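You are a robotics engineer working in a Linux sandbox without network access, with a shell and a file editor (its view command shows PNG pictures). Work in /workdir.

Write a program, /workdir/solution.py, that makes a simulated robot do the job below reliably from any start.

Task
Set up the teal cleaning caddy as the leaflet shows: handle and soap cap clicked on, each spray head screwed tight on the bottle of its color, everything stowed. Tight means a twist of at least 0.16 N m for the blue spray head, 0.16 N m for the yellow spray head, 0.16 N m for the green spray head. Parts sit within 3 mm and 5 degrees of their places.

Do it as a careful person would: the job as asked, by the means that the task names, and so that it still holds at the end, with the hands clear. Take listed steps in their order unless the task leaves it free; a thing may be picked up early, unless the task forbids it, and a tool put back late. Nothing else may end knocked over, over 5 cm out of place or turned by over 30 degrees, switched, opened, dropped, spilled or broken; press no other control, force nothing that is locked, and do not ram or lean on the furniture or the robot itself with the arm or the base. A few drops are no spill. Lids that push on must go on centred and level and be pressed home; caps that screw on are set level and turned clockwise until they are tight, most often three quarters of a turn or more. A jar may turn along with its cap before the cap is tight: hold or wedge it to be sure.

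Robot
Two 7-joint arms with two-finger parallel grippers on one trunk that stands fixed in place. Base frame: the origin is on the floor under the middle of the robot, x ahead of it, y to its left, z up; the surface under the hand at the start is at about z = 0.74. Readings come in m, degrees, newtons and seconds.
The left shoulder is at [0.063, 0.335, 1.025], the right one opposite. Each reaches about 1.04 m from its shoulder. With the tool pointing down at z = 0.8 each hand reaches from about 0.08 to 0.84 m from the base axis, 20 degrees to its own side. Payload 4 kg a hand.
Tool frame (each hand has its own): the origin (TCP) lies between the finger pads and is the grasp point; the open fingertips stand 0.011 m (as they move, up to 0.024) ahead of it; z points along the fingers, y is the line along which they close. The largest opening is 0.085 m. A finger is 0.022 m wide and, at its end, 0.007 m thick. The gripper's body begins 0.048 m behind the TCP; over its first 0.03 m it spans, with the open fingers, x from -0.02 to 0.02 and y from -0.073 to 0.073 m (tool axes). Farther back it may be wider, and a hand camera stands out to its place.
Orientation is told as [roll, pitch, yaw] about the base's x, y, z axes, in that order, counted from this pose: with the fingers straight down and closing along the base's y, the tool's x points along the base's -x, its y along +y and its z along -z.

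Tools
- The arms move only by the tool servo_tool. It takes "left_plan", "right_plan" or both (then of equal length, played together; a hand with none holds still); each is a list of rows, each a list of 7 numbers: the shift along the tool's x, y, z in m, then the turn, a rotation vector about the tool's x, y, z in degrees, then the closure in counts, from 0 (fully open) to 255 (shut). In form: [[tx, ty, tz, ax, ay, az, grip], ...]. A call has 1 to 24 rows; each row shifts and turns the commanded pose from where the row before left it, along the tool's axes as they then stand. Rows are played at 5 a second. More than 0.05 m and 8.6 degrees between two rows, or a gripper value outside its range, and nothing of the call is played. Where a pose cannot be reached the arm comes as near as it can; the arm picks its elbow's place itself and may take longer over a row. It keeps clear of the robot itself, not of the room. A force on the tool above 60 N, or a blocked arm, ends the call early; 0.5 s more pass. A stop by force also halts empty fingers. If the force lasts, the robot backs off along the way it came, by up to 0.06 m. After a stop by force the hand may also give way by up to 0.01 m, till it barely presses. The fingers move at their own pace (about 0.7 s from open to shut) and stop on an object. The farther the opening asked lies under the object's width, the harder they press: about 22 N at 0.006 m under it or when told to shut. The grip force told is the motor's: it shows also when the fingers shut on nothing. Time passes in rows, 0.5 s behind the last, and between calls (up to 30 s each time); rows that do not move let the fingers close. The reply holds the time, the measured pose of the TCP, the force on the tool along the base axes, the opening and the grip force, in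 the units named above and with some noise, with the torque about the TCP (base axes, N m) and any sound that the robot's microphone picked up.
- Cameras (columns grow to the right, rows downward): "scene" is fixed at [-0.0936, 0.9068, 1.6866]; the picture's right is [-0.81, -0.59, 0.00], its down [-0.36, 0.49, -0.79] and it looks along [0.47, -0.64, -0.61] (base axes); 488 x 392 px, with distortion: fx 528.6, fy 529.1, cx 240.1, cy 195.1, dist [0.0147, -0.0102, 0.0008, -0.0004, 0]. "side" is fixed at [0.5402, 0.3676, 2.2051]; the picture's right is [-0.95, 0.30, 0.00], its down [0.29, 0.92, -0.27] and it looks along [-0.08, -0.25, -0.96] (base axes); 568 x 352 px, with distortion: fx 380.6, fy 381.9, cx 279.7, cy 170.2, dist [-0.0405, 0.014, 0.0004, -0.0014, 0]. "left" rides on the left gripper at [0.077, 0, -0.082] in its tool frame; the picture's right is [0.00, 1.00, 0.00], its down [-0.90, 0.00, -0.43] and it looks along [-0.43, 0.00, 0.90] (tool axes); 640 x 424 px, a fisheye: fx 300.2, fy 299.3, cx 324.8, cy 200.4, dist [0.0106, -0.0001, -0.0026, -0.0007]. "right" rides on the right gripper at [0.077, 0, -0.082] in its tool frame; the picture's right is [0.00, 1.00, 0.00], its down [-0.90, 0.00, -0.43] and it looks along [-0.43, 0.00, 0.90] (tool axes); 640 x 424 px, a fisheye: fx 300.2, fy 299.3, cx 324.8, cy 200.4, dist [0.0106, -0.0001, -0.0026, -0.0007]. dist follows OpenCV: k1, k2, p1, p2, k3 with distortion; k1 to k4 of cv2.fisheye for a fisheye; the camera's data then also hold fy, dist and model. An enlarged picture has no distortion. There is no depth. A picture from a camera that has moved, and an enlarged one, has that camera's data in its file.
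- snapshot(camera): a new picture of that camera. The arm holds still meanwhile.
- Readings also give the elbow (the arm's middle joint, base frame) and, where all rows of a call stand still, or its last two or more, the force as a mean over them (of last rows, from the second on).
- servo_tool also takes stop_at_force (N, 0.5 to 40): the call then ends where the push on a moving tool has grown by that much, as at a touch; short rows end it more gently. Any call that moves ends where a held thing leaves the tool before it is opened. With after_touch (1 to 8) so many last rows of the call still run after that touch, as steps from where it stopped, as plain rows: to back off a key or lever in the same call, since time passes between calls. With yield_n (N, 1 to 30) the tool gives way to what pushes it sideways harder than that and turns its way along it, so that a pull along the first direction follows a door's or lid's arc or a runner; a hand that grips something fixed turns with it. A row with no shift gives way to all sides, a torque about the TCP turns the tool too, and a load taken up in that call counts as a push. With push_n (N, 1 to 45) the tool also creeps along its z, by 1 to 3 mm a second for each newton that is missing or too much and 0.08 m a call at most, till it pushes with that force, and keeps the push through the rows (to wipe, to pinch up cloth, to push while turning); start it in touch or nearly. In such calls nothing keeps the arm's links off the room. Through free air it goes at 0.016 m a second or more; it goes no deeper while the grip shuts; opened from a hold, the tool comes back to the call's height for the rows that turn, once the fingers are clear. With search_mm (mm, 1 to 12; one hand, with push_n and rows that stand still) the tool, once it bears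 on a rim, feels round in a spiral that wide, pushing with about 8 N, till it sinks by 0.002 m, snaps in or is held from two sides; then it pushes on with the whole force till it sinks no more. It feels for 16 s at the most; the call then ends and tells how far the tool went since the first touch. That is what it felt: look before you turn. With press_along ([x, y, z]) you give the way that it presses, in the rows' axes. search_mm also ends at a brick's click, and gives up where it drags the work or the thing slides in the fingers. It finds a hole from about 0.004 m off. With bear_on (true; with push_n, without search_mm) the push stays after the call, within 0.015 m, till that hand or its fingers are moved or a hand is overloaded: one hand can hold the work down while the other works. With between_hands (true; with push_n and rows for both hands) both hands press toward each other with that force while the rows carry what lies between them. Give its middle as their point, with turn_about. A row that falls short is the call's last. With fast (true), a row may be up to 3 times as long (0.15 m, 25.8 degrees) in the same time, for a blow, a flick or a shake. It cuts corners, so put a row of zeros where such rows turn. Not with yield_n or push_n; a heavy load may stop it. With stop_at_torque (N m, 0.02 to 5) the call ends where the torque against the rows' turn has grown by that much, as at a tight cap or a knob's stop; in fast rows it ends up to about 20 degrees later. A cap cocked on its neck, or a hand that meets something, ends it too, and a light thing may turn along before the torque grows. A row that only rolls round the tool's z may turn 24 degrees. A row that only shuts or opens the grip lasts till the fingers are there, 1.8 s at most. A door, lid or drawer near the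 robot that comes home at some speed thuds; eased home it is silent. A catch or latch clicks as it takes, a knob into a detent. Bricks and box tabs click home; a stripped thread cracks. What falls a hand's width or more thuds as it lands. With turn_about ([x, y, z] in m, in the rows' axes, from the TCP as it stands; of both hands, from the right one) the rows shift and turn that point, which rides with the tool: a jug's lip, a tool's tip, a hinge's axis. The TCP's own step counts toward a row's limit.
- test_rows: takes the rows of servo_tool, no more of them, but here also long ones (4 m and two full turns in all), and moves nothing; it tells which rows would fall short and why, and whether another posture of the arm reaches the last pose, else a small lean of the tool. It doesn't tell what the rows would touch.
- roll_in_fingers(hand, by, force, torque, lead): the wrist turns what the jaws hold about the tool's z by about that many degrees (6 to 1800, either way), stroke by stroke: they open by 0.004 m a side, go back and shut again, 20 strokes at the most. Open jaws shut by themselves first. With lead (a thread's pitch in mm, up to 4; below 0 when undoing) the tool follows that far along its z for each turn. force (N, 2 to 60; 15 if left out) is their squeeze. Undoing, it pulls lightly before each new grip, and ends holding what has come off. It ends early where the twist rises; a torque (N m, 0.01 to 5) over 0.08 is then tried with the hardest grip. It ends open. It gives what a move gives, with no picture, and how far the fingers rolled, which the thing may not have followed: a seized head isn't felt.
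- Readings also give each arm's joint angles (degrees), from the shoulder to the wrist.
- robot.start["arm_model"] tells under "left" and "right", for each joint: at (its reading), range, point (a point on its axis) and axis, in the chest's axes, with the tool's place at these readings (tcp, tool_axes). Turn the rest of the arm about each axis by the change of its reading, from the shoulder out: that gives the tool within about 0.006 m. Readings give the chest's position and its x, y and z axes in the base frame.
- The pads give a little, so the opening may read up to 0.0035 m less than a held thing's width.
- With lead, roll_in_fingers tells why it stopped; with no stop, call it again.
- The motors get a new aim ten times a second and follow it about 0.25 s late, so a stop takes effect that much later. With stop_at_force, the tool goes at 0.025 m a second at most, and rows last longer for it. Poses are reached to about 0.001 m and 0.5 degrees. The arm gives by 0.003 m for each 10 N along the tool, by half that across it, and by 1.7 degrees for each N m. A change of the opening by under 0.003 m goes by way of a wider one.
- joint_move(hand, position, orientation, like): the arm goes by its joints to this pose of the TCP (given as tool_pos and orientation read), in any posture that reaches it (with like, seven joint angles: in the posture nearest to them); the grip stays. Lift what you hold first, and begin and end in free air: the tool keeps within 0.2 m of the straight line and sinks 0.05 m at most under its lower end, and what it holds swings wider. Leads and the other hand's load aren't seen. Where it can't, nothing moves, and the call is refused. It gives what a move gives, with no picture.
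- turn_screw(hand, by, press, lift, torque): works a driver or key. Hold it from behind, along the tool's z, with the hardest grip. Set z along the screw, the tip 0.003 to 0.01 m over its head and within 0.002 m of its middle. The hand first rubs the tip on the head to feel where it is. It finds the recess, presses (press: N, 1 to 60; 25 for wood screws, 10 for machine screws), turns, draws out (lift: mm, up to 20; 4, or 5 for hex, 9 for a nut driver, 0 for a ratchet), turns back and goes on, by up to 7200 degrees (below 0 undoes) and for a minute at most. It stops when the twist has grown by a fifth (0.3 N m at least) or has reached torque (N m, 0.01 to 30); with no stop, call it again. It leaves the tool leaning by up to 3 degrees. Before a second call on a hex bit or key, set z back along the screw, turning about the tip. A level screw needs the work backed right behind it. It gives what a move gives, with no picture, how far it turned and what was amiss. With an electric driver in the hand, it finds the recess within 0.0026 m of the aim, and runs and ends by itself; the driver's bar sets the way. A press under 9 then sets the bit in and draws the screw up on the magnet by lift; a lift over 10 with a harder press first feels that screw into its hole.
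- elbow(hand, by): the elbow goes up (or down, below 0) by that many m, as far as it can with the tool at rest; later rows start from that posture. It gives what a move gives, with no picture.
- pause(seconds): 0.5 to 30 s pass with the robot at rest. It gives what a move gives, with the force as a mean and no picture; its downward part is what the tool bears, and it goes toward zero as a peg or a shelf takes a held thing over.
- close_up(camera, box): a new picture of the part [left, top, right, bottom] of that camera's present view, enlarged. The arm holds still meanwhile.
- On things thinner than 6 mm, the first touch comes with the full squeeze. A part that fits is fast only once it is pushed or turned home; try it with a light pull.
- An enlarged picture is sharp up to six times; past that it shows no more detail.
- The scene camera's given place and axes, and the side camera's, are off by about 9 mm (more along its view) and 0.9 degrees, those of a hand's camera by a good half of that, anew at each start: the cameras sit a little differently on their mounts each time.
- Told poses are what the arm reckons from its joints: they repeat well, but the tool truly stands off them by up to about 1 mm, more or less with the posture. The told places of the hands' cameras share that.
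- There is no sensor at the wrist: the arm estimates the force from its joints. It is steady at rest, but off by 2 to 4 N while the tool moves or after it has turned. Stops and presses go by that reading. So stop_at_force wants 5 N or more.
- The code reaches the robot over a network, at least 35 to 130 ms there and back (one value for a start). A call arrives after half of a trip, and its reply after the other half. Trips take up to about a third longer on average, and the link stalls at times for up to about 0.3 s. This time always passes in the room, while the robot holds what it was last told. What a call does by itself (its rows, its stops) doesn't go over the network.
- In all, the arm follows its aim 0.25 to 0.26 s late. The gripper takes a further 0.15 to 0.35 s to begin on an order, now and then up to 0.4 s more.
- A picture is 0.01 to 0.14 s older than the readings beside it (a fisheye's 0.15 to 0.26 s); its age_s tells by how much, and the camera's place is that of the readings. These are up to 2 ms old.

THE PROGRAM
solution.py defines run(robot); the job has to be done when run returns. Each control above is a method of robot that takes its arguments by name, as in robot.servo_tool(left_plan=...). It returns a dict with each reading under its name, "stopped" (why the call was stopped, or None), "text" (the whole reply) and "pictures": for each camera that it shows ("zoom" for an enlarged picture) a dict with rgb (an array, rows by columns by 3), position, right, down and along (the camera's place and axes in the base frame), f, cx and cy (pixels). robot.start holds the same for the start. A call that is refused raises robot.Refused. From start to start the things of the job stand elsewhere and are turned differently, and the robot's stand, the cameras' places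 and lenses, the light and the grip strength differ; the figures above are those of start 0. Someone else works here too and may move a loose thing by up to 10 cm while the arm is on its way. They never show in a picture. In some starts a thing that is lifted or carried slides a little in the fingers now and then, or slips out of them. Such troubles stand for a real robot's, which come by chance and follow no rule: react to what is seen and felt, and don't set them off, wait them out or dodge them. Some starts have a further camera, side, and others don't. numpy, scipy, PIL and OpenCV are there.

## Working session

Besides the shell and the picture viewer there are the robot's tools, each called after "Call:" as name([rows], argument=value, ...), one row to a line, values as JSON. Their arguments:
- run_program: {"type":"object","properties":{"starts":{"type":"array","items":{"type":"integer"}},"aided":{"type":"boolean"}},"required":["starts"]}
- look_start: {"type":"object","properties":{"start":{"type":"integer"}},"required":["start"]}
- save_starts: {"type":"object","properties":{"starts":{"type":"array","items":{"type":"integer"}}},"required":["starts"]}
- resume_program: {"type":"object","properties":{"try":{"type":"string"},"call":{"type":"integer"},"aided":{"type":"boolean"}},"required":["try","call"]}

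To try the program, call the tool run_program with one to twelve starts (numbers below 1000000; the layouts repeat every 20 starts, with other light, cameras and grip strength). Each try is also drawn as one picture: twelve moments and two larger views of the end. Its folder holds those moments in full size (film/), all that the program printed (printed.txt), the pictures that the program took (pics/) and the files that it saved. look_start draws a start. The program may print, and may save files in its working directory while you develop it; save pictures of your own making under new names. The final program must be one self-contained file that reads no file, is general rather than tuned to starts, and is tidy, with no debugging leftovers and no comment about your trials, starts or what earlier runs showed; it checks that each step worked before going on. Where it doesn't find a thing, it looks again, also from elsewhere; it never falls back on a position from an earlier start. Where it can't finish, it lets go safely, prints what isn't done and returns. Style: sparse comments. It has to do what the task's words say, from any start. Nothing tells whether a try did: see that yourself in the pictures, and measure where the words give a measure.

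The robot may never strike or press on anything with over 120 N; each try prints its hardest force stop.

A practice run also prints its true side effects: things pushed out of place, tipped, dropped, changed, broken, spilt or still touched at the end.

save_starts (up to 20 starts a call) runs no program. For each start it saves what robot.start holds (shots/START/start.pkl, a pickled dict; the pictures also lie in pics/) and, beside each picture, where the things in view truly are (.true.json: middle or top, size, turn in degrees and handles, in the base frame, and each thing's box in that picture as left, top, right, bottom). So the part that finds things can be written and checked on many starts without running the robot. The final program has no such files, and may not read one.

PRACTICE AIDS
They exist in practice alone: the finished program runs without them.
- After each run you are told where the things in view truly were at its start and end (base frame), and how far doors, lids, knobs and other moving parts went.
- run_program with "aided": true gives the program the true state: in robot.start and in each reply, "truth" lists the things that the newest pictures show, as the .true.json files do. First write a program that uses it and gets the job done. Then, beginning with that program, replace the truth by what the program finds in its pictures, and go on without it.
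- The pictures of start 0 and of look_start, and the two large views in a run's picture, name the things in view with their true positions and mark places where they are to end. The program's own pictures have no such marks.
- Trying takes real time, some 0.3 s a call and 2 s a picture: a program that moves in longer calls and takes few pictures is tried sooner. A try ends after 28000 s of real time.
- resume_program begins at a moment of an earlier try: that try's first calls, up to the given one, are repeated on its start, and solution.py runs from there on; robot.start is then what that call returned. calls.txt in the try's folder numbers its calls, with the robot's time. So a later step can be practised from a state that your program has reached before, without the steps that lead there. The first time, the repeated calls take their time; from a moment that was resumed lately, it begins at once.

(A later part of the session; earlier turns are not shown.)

```bash
cd /workdir && ls && wc -l src/*.py && ls dev && ls runs | tail -20
```

```text
__pycache__
build.sh
dev
pics
runs
shots
solution.py
src
src_bak1
start0
   330 src/a_shapes.py
   497 src/b_vision.py
   185 src/c_hand.py
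   250 src/d_plan.py
   168 src/e_scene.py
   442 src/f_job.py
   120 src/z_debug.py
  1992 total
_r.py
cal.pkl
e1.py
e2.py
e3.py
e4.py
ed.py
f1.py
f2.py
f3.py
f66.png
f67.png
f69.png
f72.png
fing.py
geo.py
geo2.pkl
geo5.pkl
geo5.py
last.sh
lay.py
lg.sh
lib0.py
lib1.py
m_right.png
m_scene.png
mont.py
off.py
p1.py
p2.py
p3.py
prof.py
prof2.py
q1.py
q2.py
q3.py
q4.py
q5.pkl
q5.py
q6.py
q7.py
q8.py
q9.py
rect.py
resume.py
rv.py
sheet.py
t.png
t1.py
t10.py
t11.py
t12.py
t13.py
t14.py
t15.py
t16.py
t17.py
t2.py
t3.py
t4.py
t5.py
t6.py
t7.py
t8.py
t9.py
tones.pkl
v2.py
x1.py
x2.py
x3.py
017_start54
017_start55
017_start56
017_start58
018_start43
018_start48
019_start2
020_start2
021_start2
022_start2
023_start2
024_start2
025_start61
025_start63
025_start64
025_start65
026_start66
026_start67
026_start69
026_start72
```

```bash
cd /workdir && cat src/a_shapes.py
```

```text
"""Sets up the cleaning caddy as its leaflet shows.

Everything on the table is modelled as a few convex, coloured pieces. The same models serve to find
things in the hand cameras' pictures, to measure them, and to keep the hands and their loads clear.
"""
import collections
import contextlib
import functools
import itertools

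import cv2
import numpy as np
from scipy.ndimage import gaussian_filter1d, maximum_filter1d
from scipy.spatial import ConvexHull, cKDTree
from scipy.spatial.transform import Rotation

TABLE = 0.74
UP = np.array([0.0, 0.0, 1.0])
norm, inv = np.linalg.norm, np.linalg.inv


# ---------------------------------------------------------------- poses (4 x 4, metres and degrees)

def frame(position=(0, 0, 0), turn=(0, 0, 0)):
    pose = np.eye(4)
    pose[:3, :3] = Rotation.from_rotvec(turn, degrees=True).as_matrix()
    pose[:3, 3] = position
    return pose


def spin(angle):
    return frame(turn=(0, 0, angle))


def raised(pose, by):
    return frame(UP * by) @ pose


def turned(pose, turn, about):
    return frame(about, turn) @ frame(-np.asarray(about)) @ pose


def carry(pose, points):
    return points @ pose[:3, :3].T + pose[:3, 3]


def turn_of(pose):
    return Rotation.from_matrix(pose[:3, :3]).as_rotvec(degrees=True)


def unit(v):
    return v / (norm(v, axis=-1, keepdims=True) + 1e-12)


def bearing_of(v):
    return np.degrees(np.arctan2(v[1], v[0]))


def angle_between(a, b):
    return np.degrees(np.arccos(np.clip(unit(a) @ unit(b), -1, 1)))


def wrap(angle):
    return (angle + 180) % 360 - 180


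def lean_of(pose):
    return angle_between(pose[:3, 2], UP)


def lean_and_yaw(pose):
    lean = unit(np.cross(UP, pose[:3, 2])) * lean_of(pose)
    return lean, bearing_of((frame(turn=-lean) @ pose)[:, 0])


def gap(a, b):
    return norm(a[:3, 3] - b[:3, 3]), norm(turn_of(inv(a) @ b))


DOWN = frame(turn=(0, 180, 0))


# ---------------------------------------------------------------- shapes (given in mm)

def lathe(*rings, at=(0, 0), sides=28):
    around = np.linspace(0, 2 * np.pi, sides, endpoint=False)
    return [(at[0] + r * np.cos(a), at[1] + r * np.sin(a), z) for z, r in rings for a in around]


def block(x, y, z, bevel=0):
    spans = [(-s, s) if np.isscalar(s) else s for s in (x, y, z)]
    inset = [[(lo + bevel * (i != k), hi - bevel * (i != k)) for i, (lo, hi) in enumerate(spans)] for k in range(3)]
    return list({corner for box in inset for corner in itertools.product(*box)})


def plate(half, *outline):
    return [(x, y, z) for x, z in outline for y in (-half, half)]


def mirrored(corners, axis=0):
    return [tuple(-v if i == axis else v for i, v in enumerate(c)) for c in corners]


class Piece:
    """A convex piece. A rough one hides and blocks things, but its outline isn't measured."""

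    def __init__(self, colour, corners, rough=False):
        self.colour, self.rough = colour, rough
        self.corners = np.array(corners, float) / 1000
        self.hull = ConvexHull(self.corners)
        planes = np.unique(self.hull.equations.round(7), axis=0)
        self.normals, self.offsets = planes[:, :3], planes[:, 3]
        self.low, self.high = self.corners.min(0), self.corners.max(0)

    def distance(self, points):
        return (points @ self.normals.T + self.offsets).max(1)

    def hit(self, origin, rays):
        slope = rays @ self.normals.T
        with np.errstate(divide="ignore", invalid="ignore"):
            along = -(self.normals @ origin + self.offsets) / slope
        enter = np.where(slope < 0, along, 0).max(1)
        leave = np.where(slope > 0, along, np.inf).min(1)
        return np.where(enter < leave, enter, np.inf)

    def scatter(self, spacing, rng):
        facets = self.corners[self.hull.simplices]
        area = norm(np.cross(facets[:, 1] - facets[:, 0], facets[:, 2] - facets[:, 0]), axis=1) / 2
        pick = rng.choice(len(area), int(area.sum() / spacing ** 2) + 60, p=area / area.sum())
        return np.einsum("ij,ijk->ik", rng.dirichlet([1, 1, 1], len(pick)), facets[pick]), self.hull.equations[pick, :3]


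class Shape:
    """Pieces, and points spread over their outside. The shape repeats after a turn by repeat degrees about
    its z (0 if it is round). Marks are the rims of dark openings in a level face."""

    def __init__(self, *pieces, repeat=0, spacing=0.004, marks=None, flat=False):
        self.pieces, self.repeat, self.marks, self.flat = pieces, repeat, marks, flat
        self.corners = np.concatenate([p.corners for p in pieces])
        self.middle = (self.corners.min(0) + self.corners.max(0)) / 2
        self.radius = norm(self.corners - self.middle, axis=1).max()
        self.top = self.corners[:, 2].max()
        rng = np.random.default_rng(0)
        points, normals = zip(*[p.scatter(spacing, rng) for p in pieces])
        owner = np.concatenate([np.full(len(p), i) for i, p in enumerate(points)])
        points, normals = np.concatenate(points), np.concatenate(normals)
        outside = rng.permutation(np.flatnonzero(self.distance(points + 0.001 * normals) > 0.0003))
        self.points, self.normals, self.owner = points[outside], normals[outside], owner[outside]
        self.skin = np.concatenate([self.points, self.corners])
        colours = np.array([p.colour for p in pieces])[self.owner]
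        self.patches = {c: np.flatnonzero(colours == c) for c in sorted(set(colours) - {"any"})}

    def distance(self, points):
        return np.min([p.distance(points) for p in self.pieces], axis=0)


ROUND_WELLS = {"blue bottle": (-82, 47, 28), "yellow bottle": (0, 47, 28), "green bottle": (82, 47, 28),
               "soap": (16, -50, 19.5), "bag roll": (63, -50, 18.5), "brush": (108, -50, 15.5)}
SQUARE_WELLS = {"dryer box": (-90, -50, 36.5, 16.5), "eraser": (-30, -50, 13.5, 26.5), "handle": (0, 0, 131, 3.4)}
DECK, FLOOR = 0.040, 0.004


def well_rims():
    """Points on the wells' rims, and the way from each into its well."""
    points, inward = [], []
    for x, y, r in ROUND_WELLS.values():
        for a in np.linspace(0, 2 * np.pi, int(r * 1.4), endpoint=False):
            points.append((x + r * np.cos(a), y + r * np.sin(a)))
            inward.append((-np.cos(a), -np.sin(a), 0))
    for x, y, w, h in SQUARE_WELLS.values():
        for nx, ny in ((0, 1), (0, -1), (1, 0), (-1, 0)):
            for t in np.linspace(-0.85, 0.85, int((w if ny else h) / 3.5)):
                points.append((x + w * (nx + abs(ny) * t), y + h * (ny + abs(nx) * t)))
                inward.append((-nx, -ny, 0))
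    return np.c_[np.array(points) / 1000, np.full(len(points), DECK)], np.array(inward)


def caddy_shape():
    side = block(125, (87, 90), (50, 60), 1) + block(125, (86, 89), (0, 5), 1)
    end = block((132, 135), 80, (50, 60), 1) + block((131, 134), 80, (0, 5), 1)
    posts = [Piece("teal", lathe((0, 6), (60, 6), at=(x, y), sides=8), True) for x in (-128, 128) for y in (-83, 83)]
    walls = [Piece("teal", c) for c in (side, mirrored(side, 1), end, mirrored(end))]
    return Shape(*walls, *posts, Piece("teal", block(132, 87, (0, 39.9))), repeat=360, spacing=0.008,
                 marks=well_rims())


def handle_shape():
    foot = plate(2, (129, 0), (131, 5), (131, 56), (128, 60), (75, 98))
    neck = plate(2, (75, 98), (69, 106), (67, 114))
    post = plate(2, (44, 114), (67, 114), (62, 148), (58, 156), (48, 161), (44, 161))
    return Shape(Piece("teal", foot + mirrored(foot)), Piece("teal", neck + mirrored(neck)), Piece("teal", post),
                 Piece("teal", mirrored(post)), Piece("teal", block(48, 7, (142, 161), 2.5)), repeat=180,
                 spacing=0.006, flat=True)


def bottle_shape(colour):
    return Shape(Piece("white", lathe((0, 24), (2, 26), (40, 26))), Piece(colour, lathe((40, 26.3), (53.5, 26.3))),
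                 Piece("white", lathe((53.5, 26.3), (72.7, 26.3))), Piece(colour, lathe((72.7, 26.3), (86.3, 26.3))),
                 Piece("white", lathe((86.3, 26), (93, 26), (101, 23.5), (118, 13.5))),
                 Piece("white", lathe((118, 13.5), (136, 13.5))))


def head_shape(colour):
    """The origin is the middle of the collar's lower rim; the nozzle points along -x."""
    hood = plate(9.7, (-41, 38), (-41, 55), (-38, 56), (3, 59.8), (24, 57.2), (27, 54.5), (26, 51), (14, 35), (-16, 35))
    hood += plate(8.3, (-38, 57.3), (3, 61), (23, 58.5))
    return Shape(Piece(colour, lathe((0, 17), (17, 17), (19, 15))),
                 Piece(colour, plate(9.7, (-13, 19), (13, 19), (14, 35), (-16, 35))), Piece(colour, hood),
                 Piece("white", block((-53, -41), 6.5, (40, 53), 1.5)),
                 Piece("white", plate(5.5, (-34, 37), (-25, 37), (-29, 10), (-39, -12), (-43, -11)), True),
                 Piece("any", lathe((0, 2), sides=6) + lathe((-100, 2), at=(-6, 0), sides=6), True), repeat=360)


def box_shape():
    band, oval = block(32, (14.9, 15.8), (3, 22)), np.multiply(lathe((100, 1), (100.8, 1)), (24, 7.3, 1))
    return Shape(Piece("purple", block(35, 15, (0, 100), 0.4)),
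                 *[Piece("white", c, True) for c in (band, mirrored(band, 1), oval)], repeat=180)


def stand_shape():
    post = block(15, (109, 125), (0, 120))
    return Shape(*[Piece("wood", c, True) for c in (block(45, 125, (0, 8)), block(20, 125, (112, 119.5)), post,
                                                    mirrored(post, 1))], spacing=0.012)


def leaflet_shape():
    """A leaning board on a prop. It is known by its white foot and the bare table around that."""
    def board(low, high):
        return [(x, -94 + 0.466 * z + d, z) for x in (-210, 210) for z in (low, high) for d in (0, 4)]

    beside = block((215, 265), (-110, -40), (0, 0.1))
    bare = [Piece("table", c, True) for c in (block(210, (-112, -97), (0, 0.1)), beside, mirrored(beside))]
    return Shape(Piece("white", board(0, 80)), Piece("any", board(80, 265) + block(205, (-85, 96), (0, 1)), True),
                 *bare, repeat=360, spacing=0.012, flat=True)


COLOURS = ("blue", "yellow", "green")
HOLLOW = ("caddy", "stand", "holder", "soap", *[f"{c} bottle" for c in COLOURS])
SHAPES = {
    "caddy": caddy_shape(),
    "leaflet": leaflet_shape(),
    "handle": handle_shape(),
    **{f"{c} head": head_shape(c) for c in COLOURS},
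    **{f"{c} bottle": bottle_shape(c) for c in COLOURS},
    "dryer box": box_shape(),
    "soap": Shape(Piece("orange", lathe((0, 16), (2, 18), (29, 18))), Piece("cream", lathe((29, 18.3), (69, 18.3))),
                  Piece("orange", lathe((69, 18), (76, 18), (81, 16), (90, 9))),
                  Piece("orange", lathe((90, 9), (101, 9), (102, 8)))),
    "bag roll": Shape(Piece("black", lathe((0, 14.5), (2.5, 17), (31, 17))),
                      Piece("white", lathe((31, 17.3), (62, 17.3))),
                      Piece("black", lathe((62, 16.8), (92, 16.8), (95, 14)))),
    "eraser": Shape(Piece("white", block(12, 25, (0, 95), 1.7)), repeat=180),
    "brush": Shape(Piece("wood", lathe((0, 12.5), (2, 14), (38, 14), (52, 11))),
                   Piece("wood", lathe((52, 11), (66, 17), (76, 17))),
                   Piece("bristle", lathe((76, 15), (98, 17.2)), True)),
    "soap cap": Shape(Piece("brown", lathe((0, 13), (18.5, 13), (20, 11.5))), spacing=0.0025),
    "stand": stand_shape(),
    "holder": Shape(Piece("wood", block(80, 32, (0, 5.5)), True), Piece("wood", block(80, 14, (0, 36)), True),
                    spacing=0.012),
}


def finger_reach(width):
    """How far the fingertips stand ahead of the TCP."""
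    return np.sqrt(0.0575 ** 2 - (width / 2 - 0.0055) ** 2) - 0.033


@functools.lru_cache(maxsize=None)
def gripper_shape(opening, whole=True):
    """The hand in its tool frame, open by that many mm: the whole of it, or what its own camera sees."""
    h, tip = opening / 2, 1000 * finger_reach(opening / 1000)
    corner = [(6 + 5 * np.sin(a), 5 - 5 * np.cos(a)) for a in np.linspace(0, np.pi / 2, 5)] + [(11, 37)]
    pad = [(x, y, tip - behind) for y in (h, h + 7) for w, behind in corner for x in (-w, w)]
    back = block(7, (h + 7, h + 7.5), (tip - 6, tip - 5)) + block(7, (h + 3, h + 17), (tip - 38, tip - 37))
    knuckle = block(14, (h + 1, h + 18), (tip - 40, tip - 38)) + block(10, (h + 22, h + 32), (tip - 56, tip - 45))
    link = block(20, (h + 2, h + 14), (tip - 50, tip - 39)) + block(20, (7, 20), (-82, -72))
    outer = block(10, (h + 20, h + 32), (tip - 56, tip - 50)) + block(10, (30, 62 + h / 7), (-92, -62 - h / 2))
    finger = [(pad, False), (back, True), (knuckle, True), (link, True), (outer, True)]
    body = [block(20, 38, (-80, -63)) + block(37, 42, (-140, -85)), lathe((-140, 46), (-340, 46), sides=10),
            block((78, 104), 19, (-116, -86)), block((40, 85), 14, (-150, -110))]
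    return Shape(*[Piece("black", c, rough) for corners, rough in finger for c in (corners, mirrored(corners, 1))],
                 *[Piece("black", c, True) for c in (body if whole else body[:1])], spacing=0.007)


class Thing:
    def __init__(self, name, pose, shape=None):
        self.name, self.pose, self.shape = name, pose, shape or SHAPES[name]

    @property
    def place(self):
        return self.pose[:3, 3]

    @property
    def middle(self):
        return carry(self.pose, self.shape.middle)

    @property
    def tilt(self):
        return lean_of(self.pose)


def cast(origin, targets, things):
    """The first piece on each ray from origin through targets, with its distance and its thing."""
    rays = unit(targets - origin)
    depth = np.full(len(rays), np.inf)
    pieces, owners = np.full(len(rays), None), np.full(len(rays), None)
    for thing in things:
        to = thing.middle - origin
        near = np.flatnonzero(norm(to - np.maximum(rays @ to, 0)[:, None] * rays, axis=1) < thing.shape.radius)
        if len(near):
            start, local = carry(inv(thing.pose), origin), rays[near] @ thing.pose[:3, :3]
            for piece in thing.shape.pieces:
                along = piece.hit(start, local)
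                first = along < depth[near]
                depth[near[first]], pieces[near[first]], owners[near[first]] = along[first], piece, thing
    return depth, pieces, owners


def clearance(points, things, enough):
    """The least distance from the points to the things and to the table, up to enough."""
    least = min(enough, points[:, 2].min() - TABLE)
    for thing in things:
        near = points[norm(points - thing.middle, axis=1) < thing.shape.radius + enough]
        if len(near):
            near = carry(inv(thing.pose), near)
            for piece in thing.shape.pieces:
                close = near[((near > piece.low - enough) & (near < piece.high + enough)).all(1)]
                if len(close):
                    least = min(least, piece.distance(close).min())
    return least
```

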